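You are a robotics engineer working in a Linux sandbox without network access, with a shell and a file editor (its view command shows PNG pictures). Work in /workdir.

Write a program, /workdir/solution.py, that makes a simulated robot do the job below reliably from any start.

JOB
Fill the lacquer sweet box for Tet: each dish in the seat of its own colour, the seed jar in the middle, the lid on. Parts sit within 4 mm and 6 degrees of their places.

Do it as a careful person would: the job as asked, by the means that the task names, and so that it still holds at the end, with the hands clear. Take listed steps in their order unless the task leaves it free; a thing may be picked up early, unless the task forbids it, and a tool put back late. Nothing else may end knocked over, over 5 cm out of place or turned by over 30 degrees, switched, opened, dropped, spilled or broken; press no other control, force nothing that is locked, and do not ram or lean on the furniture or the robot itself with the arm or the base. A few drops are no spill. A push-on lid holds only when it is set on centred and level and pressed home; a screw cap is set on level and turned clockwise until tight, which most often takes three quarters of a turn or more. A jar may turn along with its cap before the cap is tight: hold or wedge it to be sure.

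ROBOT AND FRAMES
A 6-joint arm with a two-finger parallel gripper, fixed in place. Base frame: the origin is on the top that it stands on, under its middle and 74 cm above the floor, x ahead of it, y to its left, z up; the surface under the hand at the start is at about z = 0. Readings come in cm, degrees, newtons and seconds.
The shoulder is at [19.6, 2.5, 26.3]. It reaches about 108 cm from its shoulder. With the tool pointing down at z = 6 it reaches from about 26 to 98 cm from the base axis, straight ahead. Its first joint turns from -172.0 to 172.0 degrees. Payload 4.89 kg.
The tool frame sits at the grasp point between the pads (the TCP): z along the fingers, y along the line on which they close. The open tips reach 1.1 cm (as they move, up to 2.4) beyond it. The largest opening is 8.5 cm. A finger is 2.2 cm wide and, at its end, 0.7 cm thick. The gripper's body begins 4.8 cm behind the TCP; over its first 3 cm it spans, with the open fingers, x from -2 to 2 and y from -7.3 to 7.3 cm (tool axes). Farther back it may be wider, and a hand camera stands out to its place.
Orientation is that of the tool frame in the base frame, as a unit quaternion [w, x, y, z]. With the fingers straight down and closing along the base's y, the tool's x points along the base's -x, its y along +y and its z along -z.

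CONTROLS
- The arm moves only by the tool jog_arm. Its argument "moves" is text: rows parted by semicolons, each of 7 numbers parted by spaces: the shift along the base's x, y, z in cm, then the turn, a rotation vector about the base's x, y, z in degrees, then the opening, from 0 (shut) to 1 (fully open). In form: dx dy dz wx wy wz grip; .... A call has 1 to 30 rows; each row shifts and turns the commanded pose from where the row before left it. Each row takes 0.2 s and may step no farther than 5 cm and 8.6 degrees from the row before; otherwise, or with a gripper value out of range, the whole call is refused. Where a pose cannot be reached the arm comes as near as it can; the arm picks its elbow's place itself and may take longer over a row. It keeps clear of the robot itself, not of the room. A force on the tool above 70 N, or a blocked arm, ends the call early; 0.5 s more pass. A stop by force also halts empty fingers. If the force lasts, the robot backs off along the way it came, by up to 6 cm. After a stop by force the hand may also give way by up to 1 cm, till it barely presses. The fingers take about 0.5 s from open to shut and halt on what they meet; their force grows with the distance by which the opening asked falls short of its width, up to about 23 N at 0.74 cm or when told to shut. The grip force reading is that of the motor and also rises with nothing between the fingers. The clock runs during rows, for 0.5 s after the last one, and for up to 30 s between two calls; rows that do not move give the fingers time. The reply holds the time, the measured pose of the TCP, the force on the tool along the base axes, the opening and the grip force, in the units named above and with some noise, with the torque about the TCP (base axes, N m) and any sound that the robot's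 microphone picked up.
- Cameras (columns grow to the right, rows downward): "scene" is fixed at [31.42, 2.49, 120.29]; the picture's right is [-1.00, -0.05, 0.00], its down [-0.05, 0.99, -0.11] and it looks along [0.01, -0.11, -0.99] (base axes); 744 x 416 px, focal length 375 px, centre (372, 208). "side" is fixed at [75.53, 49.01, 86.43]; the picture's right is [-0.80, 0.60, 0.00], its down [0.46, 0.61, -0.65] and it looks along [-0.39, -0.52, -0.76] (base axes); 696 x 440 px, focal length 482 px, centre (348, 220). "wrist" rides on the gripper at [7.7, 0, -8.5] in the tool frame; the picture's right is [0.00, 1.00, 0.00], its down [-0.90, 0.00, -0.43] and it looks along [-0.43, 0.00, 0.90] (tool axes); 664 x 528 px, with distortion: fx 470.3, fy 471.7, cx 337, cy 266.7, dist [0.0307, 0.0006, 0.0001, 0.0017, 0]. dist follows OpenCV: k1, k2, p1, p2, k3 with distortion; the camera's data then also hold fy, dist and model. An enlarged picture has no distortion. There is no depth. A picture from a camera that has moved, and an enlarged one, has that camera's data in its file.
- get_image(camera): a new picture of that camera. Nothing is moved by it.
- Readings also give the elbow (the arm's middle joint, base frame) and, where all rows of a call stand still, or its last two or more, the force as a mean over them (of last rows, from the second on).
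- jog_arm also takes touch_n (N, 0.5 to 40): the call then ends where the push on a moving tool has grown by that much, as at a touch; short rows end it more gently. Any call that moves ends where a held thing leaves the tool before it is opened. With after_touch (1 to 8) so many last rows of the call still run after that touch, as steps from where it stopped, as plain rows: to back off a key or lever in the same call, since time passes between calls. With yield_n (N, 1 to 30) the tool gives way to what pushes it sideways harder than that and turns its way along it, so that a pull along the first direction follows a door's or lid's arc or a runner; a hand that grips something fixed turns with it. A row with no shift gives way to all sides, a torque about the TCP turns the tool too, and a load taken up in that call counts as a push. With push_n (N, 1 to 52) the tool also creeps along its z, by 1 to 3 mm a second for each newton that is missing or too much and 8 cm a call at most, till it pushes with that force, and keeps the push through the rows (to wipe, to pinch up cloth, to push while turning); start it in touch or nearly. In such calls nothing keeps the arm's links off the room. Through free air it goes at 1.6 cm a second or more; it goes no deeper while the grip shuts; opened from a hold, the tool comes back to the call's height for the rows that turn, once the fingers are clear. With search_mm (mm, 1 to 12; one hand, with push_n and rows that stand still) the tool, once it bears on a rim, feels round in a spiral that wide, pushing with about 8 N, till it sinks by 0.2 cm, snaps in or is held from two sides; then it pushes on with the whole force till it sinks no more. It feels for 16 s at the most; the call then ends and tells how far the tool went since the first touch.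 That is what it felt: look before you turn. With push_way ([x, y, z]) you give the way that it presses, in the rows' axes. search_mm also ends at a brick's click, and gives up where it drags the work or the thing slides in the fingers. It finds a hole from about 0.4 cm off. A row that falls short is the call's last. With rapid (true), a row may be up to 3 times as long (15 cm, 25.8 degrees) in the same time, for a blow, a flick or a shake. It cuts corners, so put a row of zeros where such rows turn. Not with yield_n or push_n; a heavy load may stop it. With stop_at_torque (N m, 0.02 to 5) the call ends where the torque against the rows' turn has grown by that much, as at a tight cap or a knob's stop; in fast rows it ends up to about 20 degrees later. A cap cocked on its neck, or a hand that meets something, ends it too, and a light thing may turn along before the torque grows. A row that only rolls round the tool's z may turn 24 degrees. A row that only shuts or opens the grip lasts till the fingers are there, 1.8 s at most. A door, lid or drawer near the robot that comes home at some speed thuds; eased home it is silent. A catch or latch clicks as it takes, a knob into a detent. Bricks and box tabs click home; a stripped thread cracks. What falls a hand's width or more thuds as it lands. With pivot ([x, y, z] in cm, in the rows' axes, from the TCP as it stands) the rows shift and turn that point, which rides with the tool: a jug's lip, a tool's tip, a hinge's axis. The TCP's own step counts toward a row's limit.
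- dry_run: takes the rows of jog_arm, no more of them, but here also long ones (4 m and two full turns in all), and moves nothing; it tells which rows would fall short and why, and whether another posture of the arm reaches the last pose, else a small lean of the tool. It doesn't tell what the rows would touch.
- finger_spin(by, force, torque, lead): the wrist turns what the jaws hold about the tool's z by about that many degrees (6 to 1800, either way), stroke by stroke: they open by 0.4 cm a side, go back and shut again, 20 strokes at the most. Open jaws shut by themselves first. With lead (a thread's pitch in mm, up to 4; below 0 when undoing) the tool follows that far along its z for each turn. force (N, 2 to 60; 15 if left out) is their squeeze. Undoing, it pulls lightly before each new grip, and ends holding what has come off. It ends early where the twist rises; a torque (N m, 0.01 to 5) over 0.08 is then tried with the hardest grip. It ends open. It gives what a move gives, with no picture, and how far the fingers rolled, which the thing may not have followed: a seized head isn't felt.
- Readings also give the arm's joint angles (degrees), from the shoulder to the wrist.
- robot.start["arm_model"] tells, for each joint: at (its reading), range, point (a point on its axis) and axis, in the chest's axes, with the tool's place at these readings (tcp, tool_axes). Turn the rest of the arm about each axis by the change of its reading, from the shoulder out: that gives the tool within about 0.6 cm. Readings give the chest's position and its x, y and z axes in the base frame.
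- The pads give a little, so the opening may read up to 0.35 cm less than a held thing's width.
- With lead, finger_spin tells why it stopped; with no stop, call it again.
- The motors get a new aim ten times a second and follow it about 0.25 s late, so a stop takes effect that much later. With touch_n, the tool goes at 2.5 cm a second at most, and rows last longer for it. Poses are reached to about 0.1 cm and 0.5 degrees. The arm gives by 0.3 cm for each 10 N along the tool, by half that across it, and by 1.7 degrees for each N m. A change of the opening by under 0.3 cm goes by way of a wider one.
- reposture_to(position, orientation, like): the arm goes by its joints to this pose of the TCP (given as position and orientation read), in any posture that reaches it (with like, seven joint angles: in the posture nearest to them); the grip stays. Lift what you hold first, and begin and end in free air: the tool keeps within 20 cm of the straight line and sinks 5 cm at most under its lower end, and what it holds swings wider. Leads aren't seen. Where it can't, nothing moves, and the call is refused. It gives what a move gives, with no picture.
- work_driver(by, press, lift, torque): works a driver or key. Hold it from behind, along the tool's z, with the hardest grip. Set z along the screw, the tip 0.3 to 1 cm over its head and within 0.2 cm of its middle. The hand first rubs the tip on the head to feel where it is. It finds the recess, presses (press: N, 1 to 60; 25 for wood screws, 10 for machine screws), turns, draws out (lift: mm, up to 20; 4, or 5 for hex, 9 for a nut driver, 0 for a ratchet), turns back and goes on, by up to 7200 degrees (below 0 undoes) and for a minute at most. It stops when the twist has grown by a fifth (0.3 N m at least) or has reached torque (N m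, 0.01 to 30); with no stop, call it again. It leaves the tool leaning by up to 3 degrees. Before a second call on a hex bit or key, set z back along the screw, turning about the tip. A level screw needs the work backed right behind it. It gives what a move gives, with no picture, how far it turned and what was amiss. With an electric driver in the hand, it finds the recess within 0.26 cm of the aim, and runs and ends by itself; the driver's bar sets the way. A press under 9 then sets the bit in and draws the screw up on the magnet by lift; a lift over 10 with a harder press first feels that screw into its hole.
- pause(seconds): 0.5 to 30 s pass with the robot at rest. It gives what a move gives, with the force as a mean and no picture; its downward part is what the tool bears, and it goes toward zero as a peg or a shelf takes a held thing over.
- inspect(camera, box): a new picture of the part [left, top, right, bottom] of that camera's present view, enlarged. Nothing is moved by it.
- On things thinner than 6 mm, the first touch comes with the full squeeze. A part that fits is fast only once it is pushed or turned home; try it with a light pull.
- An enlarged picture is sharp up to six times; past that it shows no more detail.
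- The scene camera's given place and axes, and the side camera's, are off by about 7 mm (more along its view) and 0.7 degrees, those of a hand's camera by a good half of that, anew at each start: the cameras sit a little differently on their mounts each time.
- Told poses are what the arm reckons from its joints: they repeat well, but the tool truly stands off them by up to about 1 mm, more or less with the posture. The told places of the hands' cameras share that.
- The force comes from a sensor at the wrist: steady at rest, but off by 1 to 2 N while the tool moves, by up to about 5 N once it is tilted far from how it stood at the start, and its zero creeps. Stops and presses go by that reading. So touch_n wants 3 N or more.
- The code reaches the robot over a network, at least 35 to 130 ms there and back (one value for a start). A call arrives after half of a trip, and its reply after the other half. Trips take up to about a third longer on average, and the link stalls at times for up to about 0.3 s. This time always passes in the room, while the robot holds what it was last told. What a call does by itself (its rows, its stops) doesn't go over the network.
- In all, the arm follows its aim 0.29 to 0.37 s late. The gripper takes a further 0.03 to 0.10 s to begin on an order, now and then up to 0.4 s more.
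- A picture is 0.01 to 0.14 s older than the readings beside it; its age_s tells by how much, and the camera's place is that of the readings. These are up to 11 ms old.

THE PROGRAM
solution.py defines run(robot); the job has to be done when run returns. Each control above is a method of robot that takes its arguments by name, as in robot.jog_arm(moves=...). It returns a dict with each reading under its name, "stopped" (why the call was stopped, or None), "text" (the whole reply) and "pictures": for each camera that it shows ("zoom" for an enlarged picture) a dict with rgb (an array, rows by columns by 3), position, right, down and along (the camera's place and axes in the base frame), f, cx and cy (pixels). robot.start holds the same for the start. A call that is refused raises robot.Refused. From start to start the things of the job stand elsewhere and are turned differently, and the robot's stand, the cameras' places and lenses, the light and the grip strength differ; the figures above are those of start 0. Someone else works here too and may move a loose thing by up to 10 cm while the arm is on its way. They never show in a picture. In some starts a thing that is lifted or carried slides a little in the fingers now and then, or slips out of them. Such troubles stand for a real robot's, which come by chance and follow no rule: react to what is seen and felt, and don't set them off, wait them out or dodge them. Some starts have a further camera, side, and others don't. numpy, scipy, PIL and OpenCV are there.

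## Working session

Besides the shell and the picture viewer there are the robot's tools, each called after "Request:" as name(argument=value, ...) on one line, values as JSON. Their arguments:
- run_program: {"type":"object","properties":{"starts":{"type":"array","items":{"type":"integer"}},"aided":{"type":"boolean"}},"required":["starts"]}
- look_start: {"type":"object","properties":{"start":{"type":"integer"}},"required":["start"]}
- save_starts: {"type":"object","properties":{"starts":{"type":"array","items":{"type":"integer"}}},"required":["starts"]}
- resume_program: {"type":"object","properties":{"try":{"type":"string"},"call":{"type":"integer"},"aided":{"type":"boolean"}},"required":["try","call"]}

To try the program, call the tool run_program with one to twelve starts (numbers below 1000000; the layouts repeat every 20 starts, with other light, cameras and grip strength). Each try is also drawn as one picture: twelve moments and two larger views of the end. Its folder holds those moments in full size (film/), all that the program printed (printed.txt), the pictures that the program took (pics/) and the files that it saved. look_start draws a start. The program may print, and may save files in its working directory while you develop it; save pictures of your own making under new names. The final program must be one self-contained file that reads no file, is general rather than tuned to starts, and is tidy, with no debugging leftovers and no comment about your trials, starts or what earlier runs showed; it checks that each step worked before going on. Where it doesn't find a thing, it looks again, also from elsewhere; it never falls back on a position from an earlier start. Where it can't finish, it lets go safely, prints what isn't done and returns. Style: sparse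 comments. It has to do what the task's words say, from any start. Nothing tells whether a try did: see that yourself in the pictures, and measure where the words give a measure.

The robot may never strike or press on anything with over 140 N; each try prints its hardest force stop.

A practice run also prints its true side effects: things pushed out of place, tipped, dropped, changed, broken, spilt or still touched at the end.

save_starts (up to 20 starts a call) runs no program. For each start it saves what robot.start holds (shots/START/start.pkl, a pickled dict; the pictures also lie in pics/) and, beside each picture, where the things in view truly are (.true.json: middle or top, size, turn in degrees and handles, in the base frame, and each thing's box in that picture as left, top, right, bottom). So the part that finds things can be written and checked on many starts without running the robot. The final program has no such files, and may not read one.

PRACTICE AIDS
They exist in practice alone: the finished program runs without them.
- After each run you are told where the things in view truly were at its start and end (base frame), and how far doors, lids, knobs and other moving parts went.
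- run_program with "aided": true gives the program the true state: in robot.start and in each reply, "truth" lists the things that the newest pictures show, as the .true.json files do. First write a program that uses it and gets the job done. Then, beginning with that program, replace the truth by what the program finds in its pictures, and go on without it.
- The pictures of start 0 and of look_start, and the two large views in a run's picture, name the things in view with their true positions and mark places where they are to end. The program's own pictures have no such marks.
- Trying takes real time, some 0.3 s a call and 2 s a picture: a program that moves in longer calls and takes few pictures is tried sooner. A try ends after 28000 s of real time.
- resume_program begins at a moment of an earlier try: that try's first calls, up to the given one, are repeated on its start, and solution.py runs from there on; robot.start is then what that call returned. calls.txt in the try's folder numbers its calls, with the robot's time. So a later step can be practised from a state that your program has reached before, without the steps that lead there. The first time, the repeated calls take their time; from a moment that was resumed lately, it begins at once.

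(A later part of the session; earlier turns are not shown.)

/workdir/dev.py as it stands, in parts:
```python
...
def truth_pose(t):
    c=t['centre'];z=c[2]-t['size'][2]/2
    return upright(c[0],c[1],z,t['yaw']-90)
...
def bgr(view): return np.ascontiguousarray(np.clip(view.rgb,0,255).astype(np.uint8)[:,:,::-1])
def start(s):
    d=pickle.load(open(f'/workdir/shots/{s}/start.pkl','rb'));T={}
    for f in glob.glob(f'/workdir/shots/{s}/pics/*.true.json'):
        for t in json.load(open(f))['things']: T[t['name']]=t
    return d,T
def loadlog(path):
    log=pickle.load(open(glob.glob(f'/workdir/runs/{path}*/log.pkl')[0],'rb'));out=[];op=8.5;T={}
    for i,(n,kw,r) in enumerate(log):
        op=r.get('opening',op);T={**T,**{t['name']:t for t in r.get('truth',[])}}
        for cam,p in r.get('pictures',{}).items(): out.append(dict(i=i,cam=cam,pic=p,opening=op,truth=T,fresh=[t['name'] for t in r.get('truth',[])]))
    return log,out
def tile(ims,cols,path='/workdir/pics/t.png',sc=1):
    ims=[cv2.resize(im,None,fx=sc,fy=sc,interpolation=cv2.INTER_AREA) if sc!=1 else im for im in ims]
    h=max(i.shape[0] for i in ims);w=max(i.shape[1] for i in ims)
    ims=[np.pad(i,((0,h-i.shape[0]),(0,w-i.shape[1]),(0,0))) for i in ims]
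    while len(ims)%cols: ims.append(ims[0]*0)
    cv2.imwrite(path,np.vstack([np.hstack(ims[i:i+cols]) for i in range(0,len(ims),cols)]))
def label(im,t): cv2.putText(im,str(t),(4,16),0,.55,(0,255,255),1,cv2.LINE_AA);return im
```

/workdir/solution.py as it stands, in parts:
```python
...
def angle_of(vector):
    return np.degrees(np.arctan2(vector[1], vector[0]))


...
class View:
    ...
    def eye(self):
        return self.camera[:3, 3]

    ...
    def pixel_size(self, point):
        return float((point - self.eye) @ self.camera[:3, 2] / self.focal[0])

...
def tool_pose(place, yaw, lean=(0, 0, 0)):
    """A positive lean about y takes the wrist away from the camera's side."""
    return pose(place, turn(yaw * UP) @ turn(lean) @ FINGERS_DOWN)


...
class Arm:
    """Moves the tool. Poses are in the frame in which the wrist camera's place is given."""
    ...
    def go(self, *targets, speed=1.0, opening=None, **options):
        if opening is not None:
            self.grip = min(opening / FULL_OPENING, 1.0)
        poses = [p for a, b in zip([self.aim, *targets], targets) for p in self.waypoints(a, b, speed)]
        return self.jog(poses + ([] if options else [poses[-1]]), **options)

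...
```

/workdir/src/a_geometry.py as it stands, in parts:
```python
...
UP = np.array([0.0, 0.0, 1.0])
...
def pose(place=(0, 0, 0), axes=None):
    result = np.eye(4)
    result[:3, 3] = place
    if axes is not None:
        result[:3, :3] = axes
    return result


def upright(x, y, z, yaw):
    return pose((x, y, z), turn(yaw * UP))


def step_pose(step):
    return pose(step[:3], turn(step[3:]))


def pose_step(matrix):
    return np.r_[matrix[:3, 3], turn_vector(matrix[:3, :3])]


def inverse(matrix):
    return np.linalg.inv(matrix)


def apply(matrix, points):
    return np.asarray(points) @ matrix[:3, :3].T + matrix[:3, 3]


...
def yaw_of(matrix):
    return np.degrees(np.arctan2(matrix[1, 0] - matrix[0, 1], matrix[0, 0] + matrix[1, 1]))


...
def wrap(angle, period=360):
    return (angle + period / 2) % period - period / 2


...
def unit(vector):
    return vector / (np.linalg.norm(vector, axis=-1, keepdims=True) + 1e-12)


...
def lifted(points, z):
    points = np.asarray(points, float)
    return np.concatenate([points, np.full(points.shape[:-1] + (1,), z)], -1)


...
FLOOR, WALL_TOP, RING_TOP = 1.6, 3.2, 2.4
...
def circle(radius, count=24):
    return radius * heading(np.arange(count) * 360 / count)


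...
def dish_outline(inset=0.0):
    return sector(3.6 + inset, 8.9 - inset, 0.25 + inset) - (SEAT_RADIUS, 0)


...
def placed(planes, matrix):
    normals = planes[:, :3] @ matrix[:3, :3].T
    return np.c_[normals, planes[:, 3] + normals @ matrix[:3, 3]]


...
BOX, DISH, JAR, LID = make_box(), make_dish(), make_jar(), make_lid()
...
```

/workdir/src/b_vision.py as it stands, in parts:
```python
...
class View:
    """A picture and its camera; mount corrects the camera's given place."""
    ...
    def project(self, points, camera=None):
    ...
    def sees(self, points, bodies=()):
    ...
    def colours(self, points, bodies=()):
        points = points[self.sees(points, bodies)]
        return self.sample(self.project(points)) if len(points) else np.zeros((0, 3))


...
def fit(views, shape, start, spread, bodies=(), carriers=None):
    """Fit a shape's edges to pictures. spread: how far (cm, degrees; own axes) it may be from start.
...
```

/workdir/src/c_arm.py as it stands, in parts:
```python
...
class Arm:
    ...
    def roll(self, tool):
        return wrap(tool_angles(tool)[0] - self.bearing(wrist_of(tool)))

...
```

View /workdir/pics/t.png

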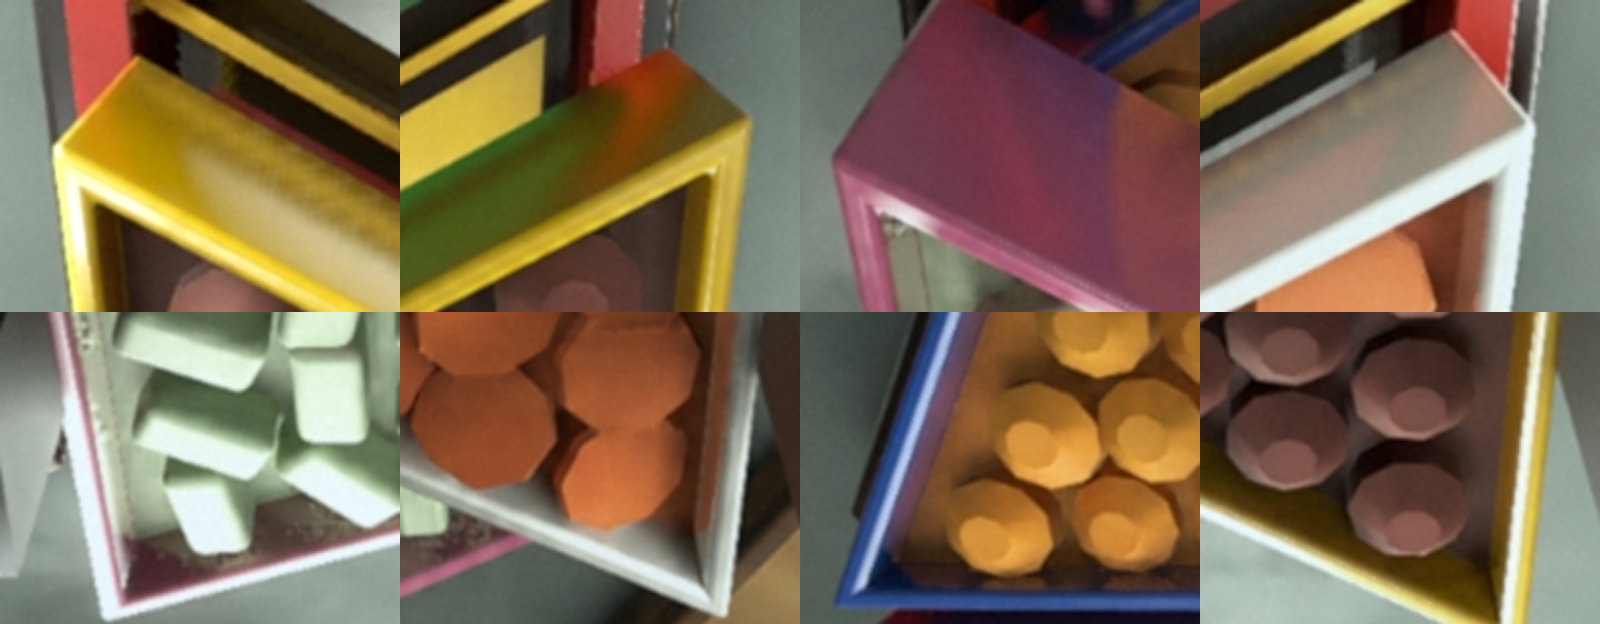

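```bash
cd /workdir && sed -i "s#glob.glob(f'/workdir/runs/{path}\*/log.pkl')\[0\]#glob.glob(f'/workdir/runs/{path}/log.pkl')[0]#" dev.py && python3 - <<'EOF'
from dev import *
log,P=loadlog('008_start1')
for i in (53,55):
    n,kw,r=log[i]; print(i,n,kw.get('moves','')[:600]); print('   ',r['text'][:420].replace('\n',' | '))
ims=[label(bgr(View(p['pic'])),p['i']) for p in P if p['cam']=='wrist' and 48<=p['i']<=55]
ims+= [bgr(View(log[0][2]['pictures'][c])) for c in ('scene','side')]
tile(ims,2)
EOF
```

```text
53 jog_arm 0.0000 0.0000 -0.9698 0.0000 0.0000 0.0000 0.7882;0.0000 0.0000 -1.9395 0.0000 0.0000 0.0000 0.7882;0.0000 0.0000 -1.9395 0.0000 0.0000 0.0000 0.7882;0.0000 0.0000 -0.9698 0.0000 0.0000 0.0000 0.7882;-0.0857 -0.4961 0.0000 1.4136 -0.3853 -1.3572 0.7882;-0.1860 -0.9933 0.0000 2.7982 -0.8707 -2.7139 0.7882;-0.3156 -1.4920 0.0000 4.1132 -1.5524 -4.0698 0.7882;-0.3597 -1.4936 0.0000 3.9925 -1.8405 -4.0698 0.7882;-0.4039 -1.4941 0.0000 3.8518 -2.1193 -4.0698 0.7882;-0.4483 -1.4936 0.0000 3.6916 -2.3875 -4.0698 0.7882;-0.3235 -0.9949 0.0000 2.3623 -1.7343 -2.7139 0.7882;-0.1692 -0.4971 0.0000 1.1495
    time: 70.4 | position: [21.21, -53.59, 8.93] | orientation: [0.0, 0.902, 0.431, 0.0] | force: [-0.2, 0.5, -0.4] | torque: [-0.08, 0.0, 0.01] | opening: 6.72 | gripper_force: 0.0 | joint angles: [-88.1, 27.8, 0.0, 114.0, 141.8, 90.0, 40.8] | elbow: [7.39, -19.8, 63.9] | joints allow a turn about the tool's z of: [130.0, -210.0] | chest position: [-0.0, 0.01, 26.31] | chest axes: [[1.0, 0.0, 0.0], [0.0, 1.0, 0.0], [0.0, 0.0, 1.0]]
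55 jog_arm -0.0257 0.0089 2.0645 0.0000 0.0000 0.0000 0.7882;-0.0257 0.0089 2.0645 0.0000 0.0000 0.0000 0.7882;0.1655 0.4835 0.0000 -1.1495 0.9085 1.3572 0.7882;0.3169 0.9676 0.0000 -2.3623 1.7343 2.7139 0.7882;0.4402 1.4527 0.0000 -3.6916 2.3875 4.0698 0.7882;0.3982 1.4532 0.0000 -3.8518 2.1193 4.0698 0.7882;0.3562 1.4529 0.0000 -3.9925 1.8405 4.0698 0.7882;0.3144 1.4515 0.0000 -4.1132 1.5524 4.0698 0.7882;0.1864 0.9665 0.0000 -2.7982 0.8707 2.7139 0.7882;0.0863 0.4828 0.0000 -1.4136 0.3853 1.3572 0.7882;0.0000 0.0000 0.0000 0.0000 0.0000 0.0000 0.7882
    time: 72.2 | position: [21.38, -52.47, 12.21] | orientation: [-0.006, 0.892, 0.452, 0.001] | force: [2.2, 0.3, 0.9] | torque: [-0.08, 0.33, 0.07] | opening: 6.72 | gripper_force: 0.1 | joint angles: [-87.8, 23.2, 0.0, 114.2, 136.7, 90.1, 38.4] | elbow: [7.3, -16.69, 65.39] | joints allow a turn about the tool's z of: [130.0, -210.0] | chest position: [-0.0, 0.02, 26.31] | chest axes: [[1.0, 0.0002, 0.0], [-0.0002, 1.0, 0.0], [0.0, 0.0, 1.
```

View /workdir/pics/t.png

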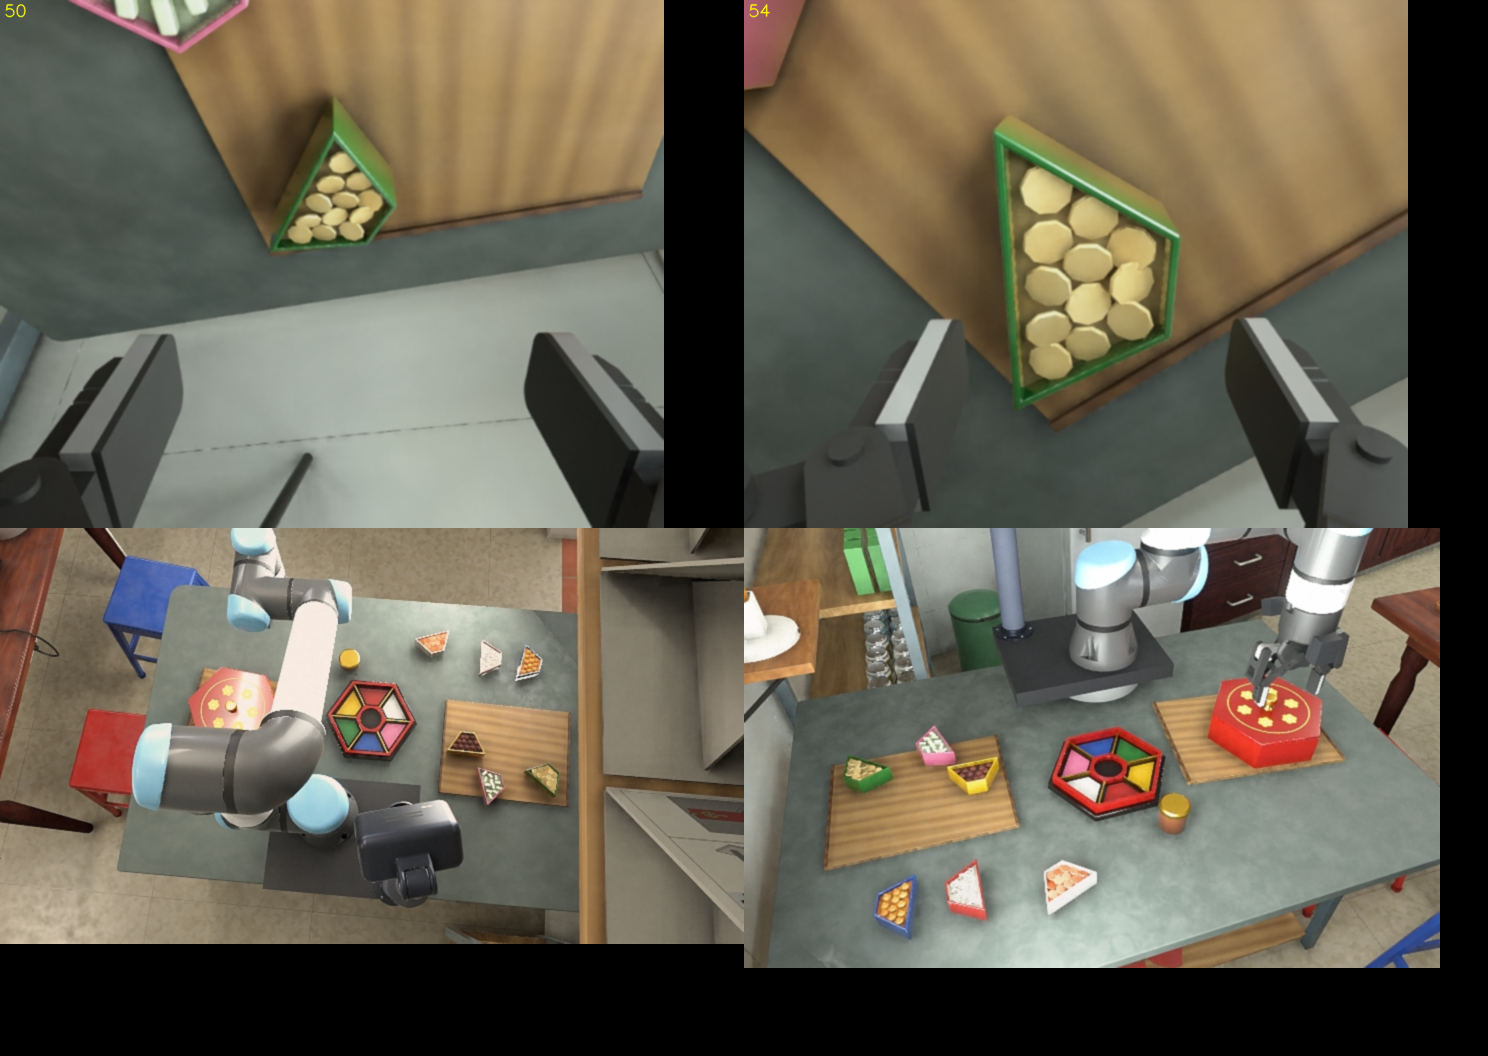

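```bash
cd /workdir && ls runs/008_start1/film; python3 - <<'EOF'
from dev import *
ims=[]
for s,off in ((1,(0,0)),(17,(0,0)),(0,(0,0)),(15,(0,-6)),(2,(0,0)),(8,(0,0))):
    d,T=start(s)
    v=View(d['pictures']['side']);im=bgr(v)
    for z in (25,):
        pts=np.array([(-5,-55,z),(17,-55,z),(17,-72,z)])+(*off,0)
        cv2.polylines(im,[v.project(pts).round().astype(np.int32)],False,(255,255,0),1)
    ims.append(label(im,s))
tile(ims,2)
EOF
```

```text
00_0s.png
01_5s.png
02_15s.png
03_21s.png
04_34s.png
05_42s.png
06_56s.png
07_63s.png
08_82s.png
09_87s.png
10_101s.png
11_105s.png
```

View /workdir/pics/t.png

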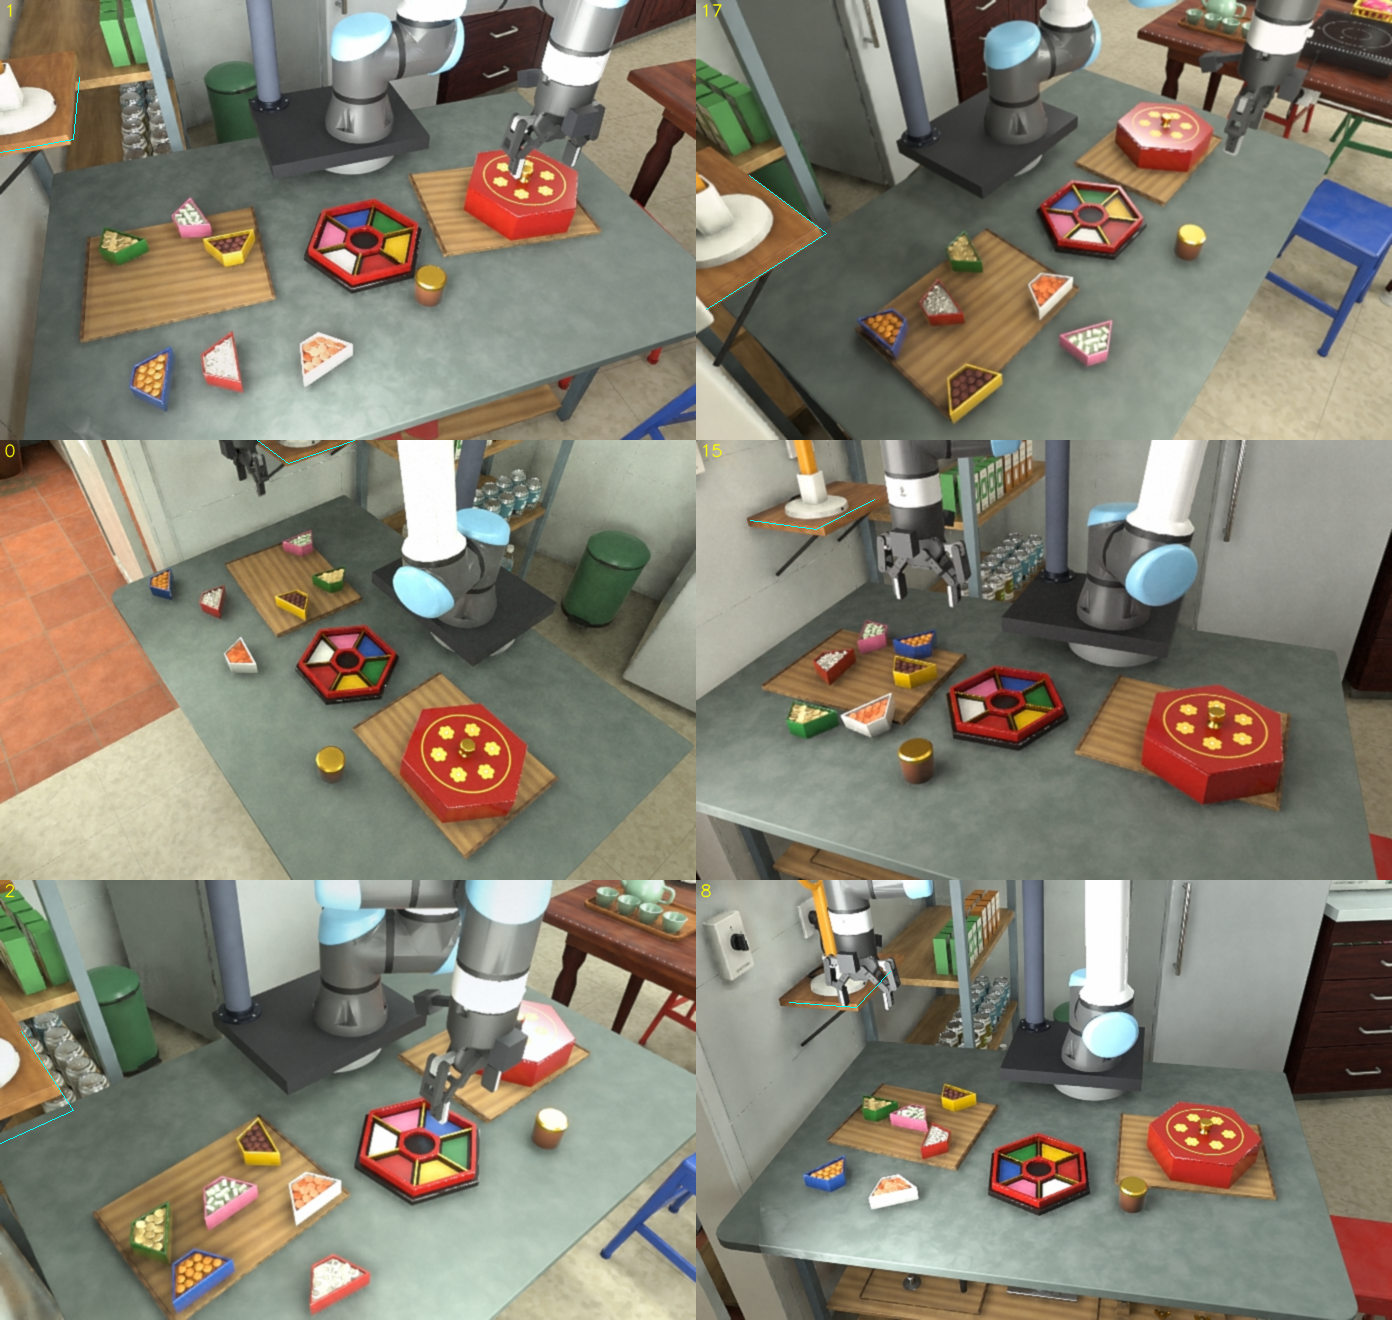

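```bash
cd /workdir && cat > exp6.py <<'EOF'

def run(robot):
    arm = Arm(robot)
    v = View(robot.start["pictures"]["side"])
    place = np.array([52, -5, 30.])
    to = angle_of(v.eye - place)
    elev = np.degrees(np.arctan2(v.eye[2] - 40, np.linalg.norm((v.eye - place)[:2])))
    for yaw, lean in ((to - 90, (elev * .8, 0, 0)), (to, (0, -elev * .8, 0)), (to - 180, (0, elev * .8, 0))):
        t = tool_pose(place, yaw, lean)
        print(arm.go(t, opening=5.4))
        p = t[:3, 3] - 12 * t[:3, 2]
        px = v.project(p); half = 17 / v.pixel_size(p)
        h, w = v.rgb.shape[:2]
        robot.inspect(camera="side", box=np.clip(np.r_[px - half, px + half], 0, [w, h, w, h]).round().astype(int).tolist())
EOF
cat src/[a-c]_*.py exp6.py devlog.py > solution.py
```

```text
(no output)
```

Request:
run_program(starts=[15], aided=true)

```text
start 15: the program ran to its end; ended at 14 s after 6 calls; force stops 0; side effects: none; picture: runs/009_start15/film.png
truly, at the start (base frame, cm): lacquer sweet box middle [32.2, -14.2, 1.6], turned 93.0 degrees; blue sweet dish middle [20.0, -38.9, 2.6], turned -43.0 degrees; red sweet dish middle [32.3, -52.6, 2.6], turned -178.0 degrees; white sweet dish middle [44.6, -34.6, 2.2], turned -41.0 degrees; green sweet dish middle [48.5, -46.0, 1.8], turned -92.0 degrees; pink sweet dish middle [19.2, -50.4, 2.6], turned 23.0 degrees; yellow sweet dish middle [30.1, -35.7, 2.6], turned -92.0 degrees; seed jar middle [52.5, -21.2, 2.8], turned -29.0 degrees; lacquer lid middle [33.7, 23.3, 5.4], turned 121.0 degrees; bamboo board middle [29.1, -46.1, 0.6], turned 88.0 degrees
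truly, at the end (base frame, cm): lacquer sweet box middle [32.2, -14.2, 1.6], turned 93.0 degrees; blue sweet dish middle [20.0, -38.9, 2.6], turned -43.0 degrees; red sweet dish middle [32.3, -52.6, 2.6], turned -178.0 degrees; white sweet dish middle [44.6, -34.6, 2.2], turned -41.0 degrees; green sweet dish middle [48.5, -46.0, 1.8], turned -92.0 degrees; pink sweet dish middle [19.2, -50.4, 2.6], turned 23.0 degrees; yellow sweet dish middle [30.1, -35.7, 2.6], turned -92.0 degrees; seed jar middle [52.5, -21.2, 2.8], turned -29.0 degrees; lacquer lid middle [33.7, 23.3, 5.4], turned 121.0 degrees; bamboo board middle [28.9, 19.2, 0.6], turned 85.0 degrees
True
True
True
real 14 s cpu 0 s
```

```bash
cd /workdir && python3 - <<'EOF'
from dev import *
log,P=loadlog('009_start15')
ims=[]
for k,p in enumerate([p for p in P if p['cam']=='zoom']):
    r=[l[2] for l in log[:p['i']] if 'position' in l[2]][-1]
    w,x,y,z=r['orientation'];t=pose(r['position'],Rotation.from_quat([x,y,z,w]).as_matrix())
    v=View(p['pic']);im=cv2.resize(bgr(v),None,fx=1.3,fy=1.3)
    for a in range(-12,13,2):
        for b in range(0,-25,-2):
            q=(v.project(apply(t,(a,0,b) if k==0 else (0,a,b)))*1.3).round().astype(int)
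            cv2.circle(im,tuple(q.tolist()),2 if a%4==0 and b%4==0 else 1,(0,0,255) if a>0 else (0,255,0) if a==0 else (255,255,0),-1)
    ims.append(im)
tile(ims,2)
EOF
```

```text
(no output)
```

View /workdir/pics/t.png

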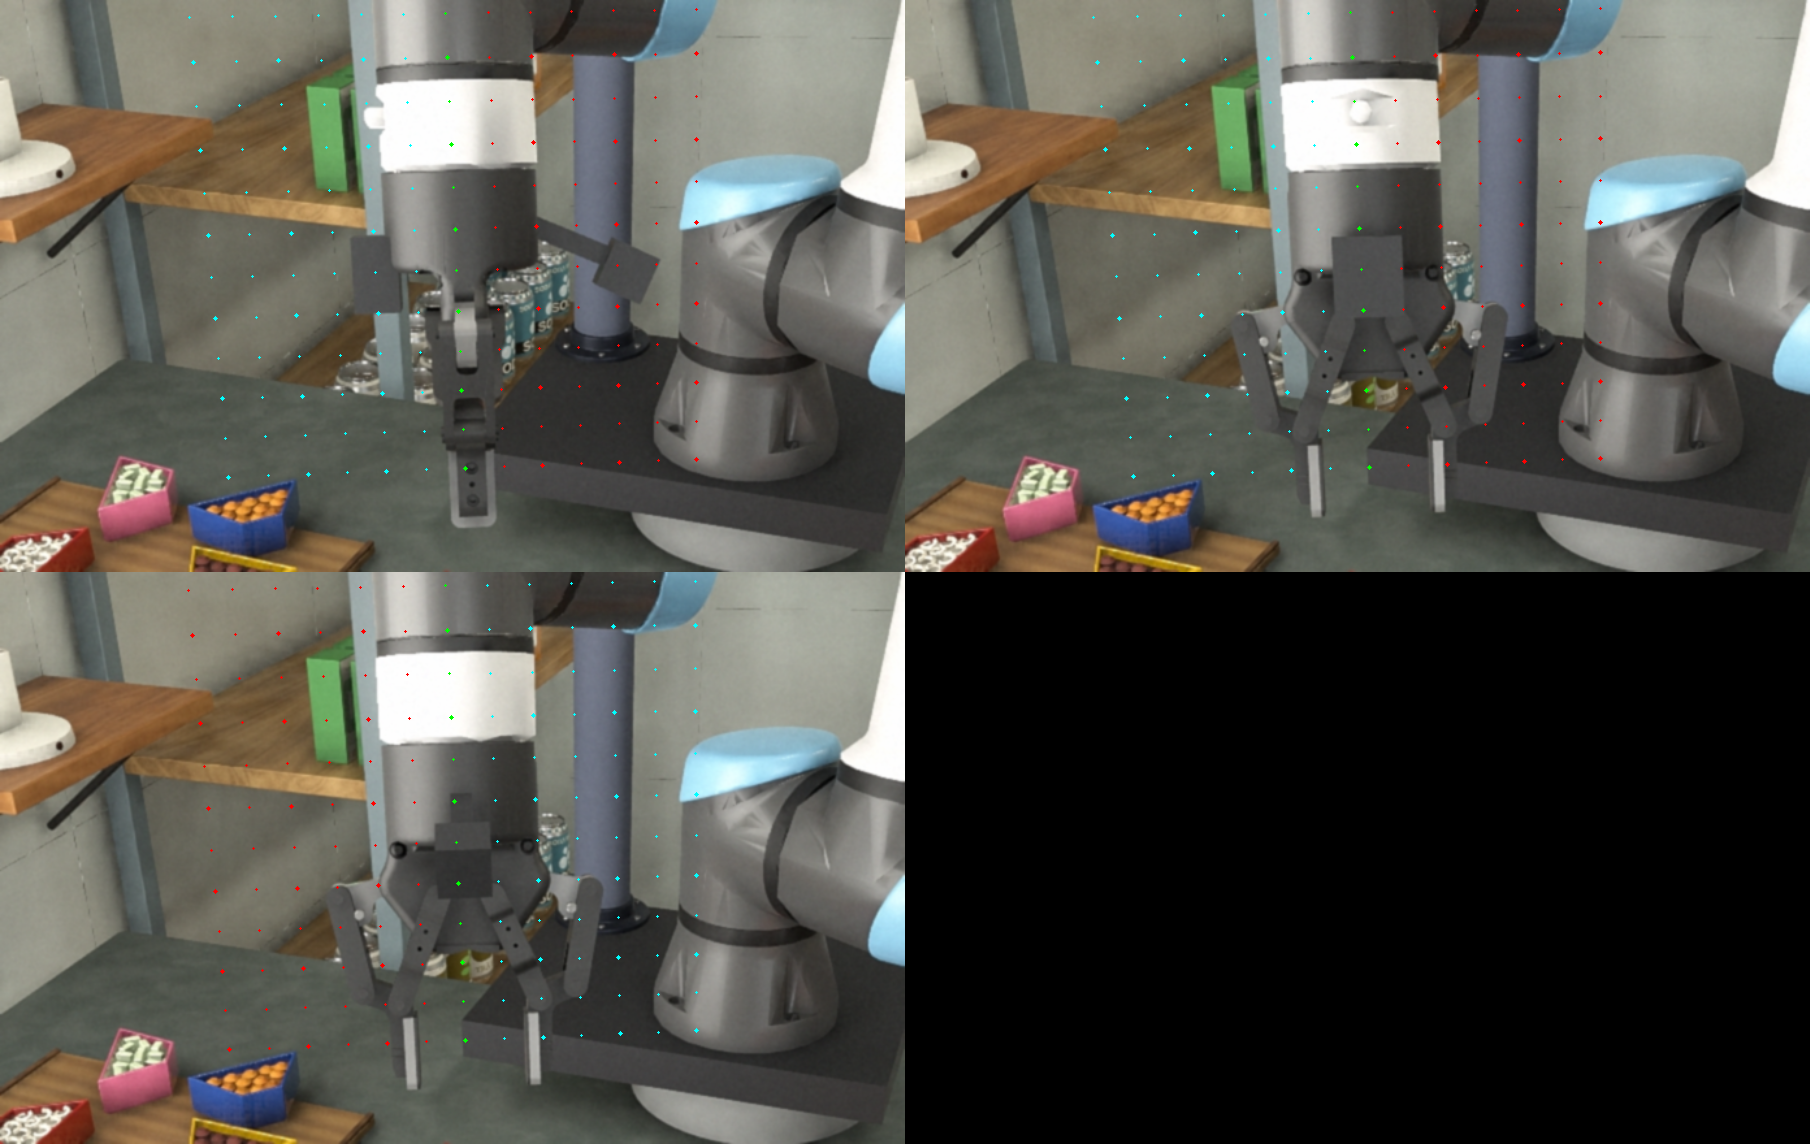

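```bash
cd /workdir && cat > data8.py <<'EOF'
from dev import *
def calibrate(views, poses):
    points = BOX.middle[::4]
    seen = [view.sees(apply(p, points)) for view, p in zip(views, poses)]
    def misses(v):
        box = upright(v[0], v[1], 0, v[2])
        return np.concatenate([(view.project(apply(box, points[s]), view.given @ step_pose(v[3:]))
                                - view.project(apply(p, points[s]))).ravel() / 5 for view, p, s in zip(views, poses, seen)] + [v[3:] * 0.3])
    r = least_squares(misses, [*poses[0][:2, 3], yaw_of(poses[0]), 0, 0, 0, 0, 0, 0])
    return upright(*r.x[:2], 0, r.x[2]), step_pose(r.x[3:]), np.sqrt(np.mean(r.fun**2))*5
def load8(s):
    log,P=loadlog('008_start%d'%s)
    P=[p for p in P if p['i']>0]
    T=P[0]['truth'];tb=truth_pose(T['lacquer sweet box'])
    views=[View(p['pic'],np.eye(4),p['opening']) for p in P[:3]]
    fits=[fit([v],BOX,tb,(.6,.6,.6,1,1,2)) for v in views]
    box,mount,res=calibrate(views,[f.pose for f in fits])
    print(s,'box err',pose_step(inverse(tb)@box),'mount',pose_step(mount),'res %.2f'%res,[round(f.support,2) for f in fits])
    names=[n for n in T if any(k in n for k in ('dish','jar','lid','sweet box'))]
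    out=dict(box=box,mount=mount,views=[View(p['pic'],mount,p['opening']) for p in P[:3]],tb=tb,obs=[],full={})
    cam=None
    for p in P[3:]:
        if p['cam'] in('scene','side'): cam=p['cam'];k=0;out['full'][cam]=p['pic'];continue
        if p['cam']=='zoom':
            out['obs'].append(dict(kind=cam,name=names[k],pic=p['pic'],truth=p['truth'],opening=None));k+=1
        else:
            v=View(p['pic'],mount,p['opening'])
            near=p['opening']<8
            if not near:
                name=[n for n in names if 'sweet box' not in n][len([o for o in out['obs'] if o['kind']=='gaze'])]
            out['obs'].append(dict(kind='near' if near else 'gaze',name=name,pic=p['pic'],truth=p['truth'],opening=p['opening']))
    return out
if __name__=='__main__':
    for s in (1,5,7,9,14,15,17,24):
        o=load8(s);o['views']=None
        pickle.dump(o,open(f'/workdir/pics/d{s}.pkl','wb'))
EOF
python3 data8.py && python3 - <<'EOF'
from dev import *
ims=[]
for s in (1,5,7,9,14,15,17,24):
    o=pickle.load(open(f'pics/d{s}.pkl','rb'))
    for kind in ('scene','gaze'):
      for ob in o['obs']:
        if ob['kind']==kind and 'dish' in ob['name']:
            v=View(ob['pic'],o['mount'] if kind=='gaze' else np.eye(4));p=truth_pose(ob['truth'][ob['name']])[:3,3]+2*UP
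            c=v.project(p);h=7.5/v.pixel_size(p)
            ims.append(cv2.resize(cv2.getRectSubPix(bgr(v),(int(2*h),int(2*h)),tuple(c.tolist())),(140,140),interpolation=cv2.INTER_AREA))
tile(ims,12)
EOF
```

```text
1 box err [-0.08  0.11  0.    0.    0.    0.27] mount [-0.48  0.55  0.37 -0.15  0.47 -0.13] res 0.40 [0.63, 0.49, 0.62]
5 box err [-0.1   0.1   0.    0.    0.    0.65] mount [-0.07  0.27 -0.6  -0.02  0.74 -1.11] res 0.34 [0.5, 0.46, 0.46]
7 box err [-0.02  0.18  0.    0.    0.    0.04] mount [ 0.35  0.1   1.16  0.05 -0.64  0.29] res 0.36 [0.65, 0.5, 0.59]
9 box err [-0.05 -0.15  0.    0.    0.    1.14] mount [-0.05  0.13 -0.46 -0.45  0.16 -0.9 ] res 0.29 [0.64, 0.49, 0.58]
14 box err [-0.03  0.17  0.    0.    0.    0.03] mount [-0.29 -0.26 -0.22 -0.22 -0.07 -0.46] res 0.29 [0.67, 0.46, 0.57]
15 box err [0.1  0.03 0.   0.   0.   0.2 ] mount [ 0.08  0.17 -0.07 -0.21 -0.13 -0.33] res 0.28 [0.73, 0.55, 0.64]
17 box err [0.11 0.08 0.   0.   0.   0.79] mount [-0.13  0.01 -0.52  0.02  0.45 -0.49] res 0.30 [0.64, 0.47, 0.62]
24 box err [-0.1  -0.06  0.    0.    0.    0.7 ] mount [-0.19 -0.31  0.02 -0.22  0.23 -0.48] res 0.30 [0.61, 0.48, 0.61]
```

View /workdir/pics/t.png

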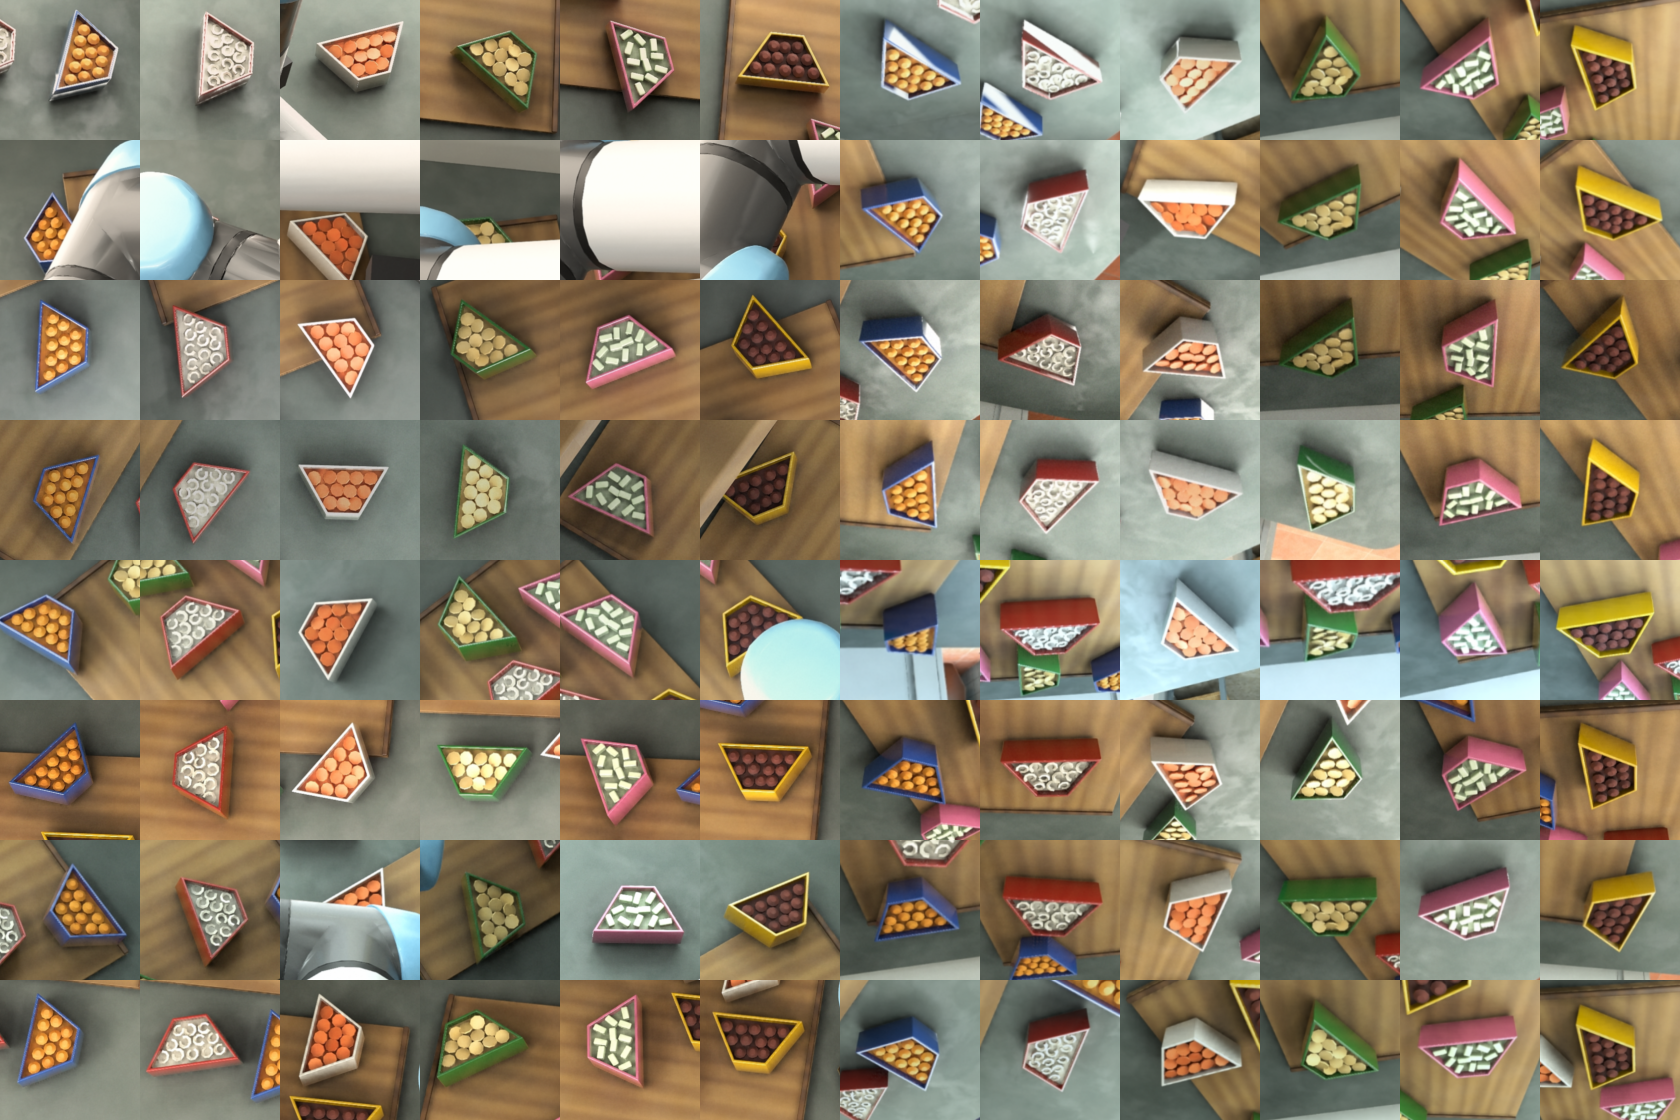

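```bash
cd /workdir && cat > t3.py <<'EOF'
from dev import *
from data8 import *
names=['red','yellow','green','blue','pink','white']
def wall_points(view,m):
    o=dish_outline();pts=[]
    for a,b in zip(o,np.roll(o,-1,0)):
        n=int(np.linalg.norm(b-a)/.5);out=np.cross(lifted(unit(b-a),0),UP)
        row=a+(b-a)*np.linspace(.12,.88,n)[:,None]
        if unit(view.eye-apply(m,lifted((a+b)/2,2)))@m[:3,:3]@out>.12:
            for z in (1.2,1.9,2.6,3.1): pts+=list(lifted(row,z))
        pts+=list(lifted(row,3.58)-out*.12)
    return apply(m,np.array(pts))
rows=[]
for s in (1,5,7,9,14,15,17,24):
    o=load8(s);box=o['box'];box=upright(*box[:3,3],yaw_of(box)+round(wrap(yaw_of(o['tb'])-yaw_of(box))/60)*60)
    g=np.array([(x,y,FLOOR) for x in np.linspace(5,7.6,6) for y in np.linspace(-1.2,1.2,5)])
    seats=np.array([np.median(np.vstack([v.colours(apply(box@upright(0,0,0,a),g),[placed(h,box) for h in BOX.hollows]) for v in o['views']]),0) for a in range(0,360,60)])
    print(seats.round().astype(int).tolist())
    for ob in o['obs']:
        if ob['kind'] in('gaze','near') and 'dish' in ob['name']:
            v=View(ob['pic'],o['mount'],ob['opening']);t=truth_pose(ob['truth'][ob['name']])
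            f=fit([v],DISH,t,(.3,.3,.3,5,5,2))
            c=v.colours(wall_points(v,f.pose))
            rows.append((s,ob['kind'],names.index(ob['name'].split()[0]),c,seats,f.support))
pickle.dump(rows,open('pics/col.pkl','wb'))
EOF
python3 t3.py | grep -v box; python3 - <<'EOF'
import pickle,numpy as np,cv2
rows=pickle.load(open('/workdir/pics/col.pkl','rb'))
im=np.zeros((600,1200,3),np.uint8)
cols=[(0,0,255),(0,255,255),(0,200,0),(255,80,0),(255,100,255),(255,255,255)]
def xy(c,w):
    c=c/w;c=c/c.sum(-1,keepdims=True)
    return np.stack([(c[...,0]-.5*c[...,1]-.5*c[...,2]),.866*(c[...,1]-c[...,2])],-1)
for s,k,i,c,seats,sup in rows:
    ox=250 if k=='gaze' else 850
    for p in xy(c,seats[5])[::3]: cv2.circle(im,(int(ox+p[0]*400),int(300-p[1]*400)),1,cols[i],-1)
    for j,p in enumerate(xy(seats,seats[5])): cv2.circle(im,(int(ox+p[0]*400),int(300-p[1]*400)),7,cols[j],2)
cv2.imwrite('/workdir/pics/t.png',im)
EOF
```

```text
[[205, 96, 90], [237, 222, 110], [84, 148, 89], [67, 105, 184], [231, 148, 180], [231, 235, 232]]
[[238, 144, 140], [254, 245, 138], [94, 165, 102], [120, 153, 232], [253, 211, 238], [254, 254, 254]]
[[197, 100, 96], [233, 198, 86], [75, 124, 77], [57, 86, 152], [218, 121, 149], [233, 229, 221]]
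[[241, 125, 117], [254, 250, 142], [112, 178, 121], [87, 129, 211], [253, 158, 191], [254, 253, 251]]
[[229, 121, 128], [255, 255, 142], [98, 190, 131], [89, 142, 254], [255, 200, 254], [255, 255, 255]]
[[195, 88, 80], [239, 197, 71], [74, 130, 73], [64, 93, 156], [225, 130, 153], [240, 238, 226]]
[[200, 93, 86], [249, 220, 96], [94, 157, 98], [71, 107, 182], [241, 142, 171], [250, 251, 241]]
[[174, 90, 84], [214, 196, 84], [76, 136, 84], [61, 97, 166], [203, 122, 149], [215, 229, 224]]
```

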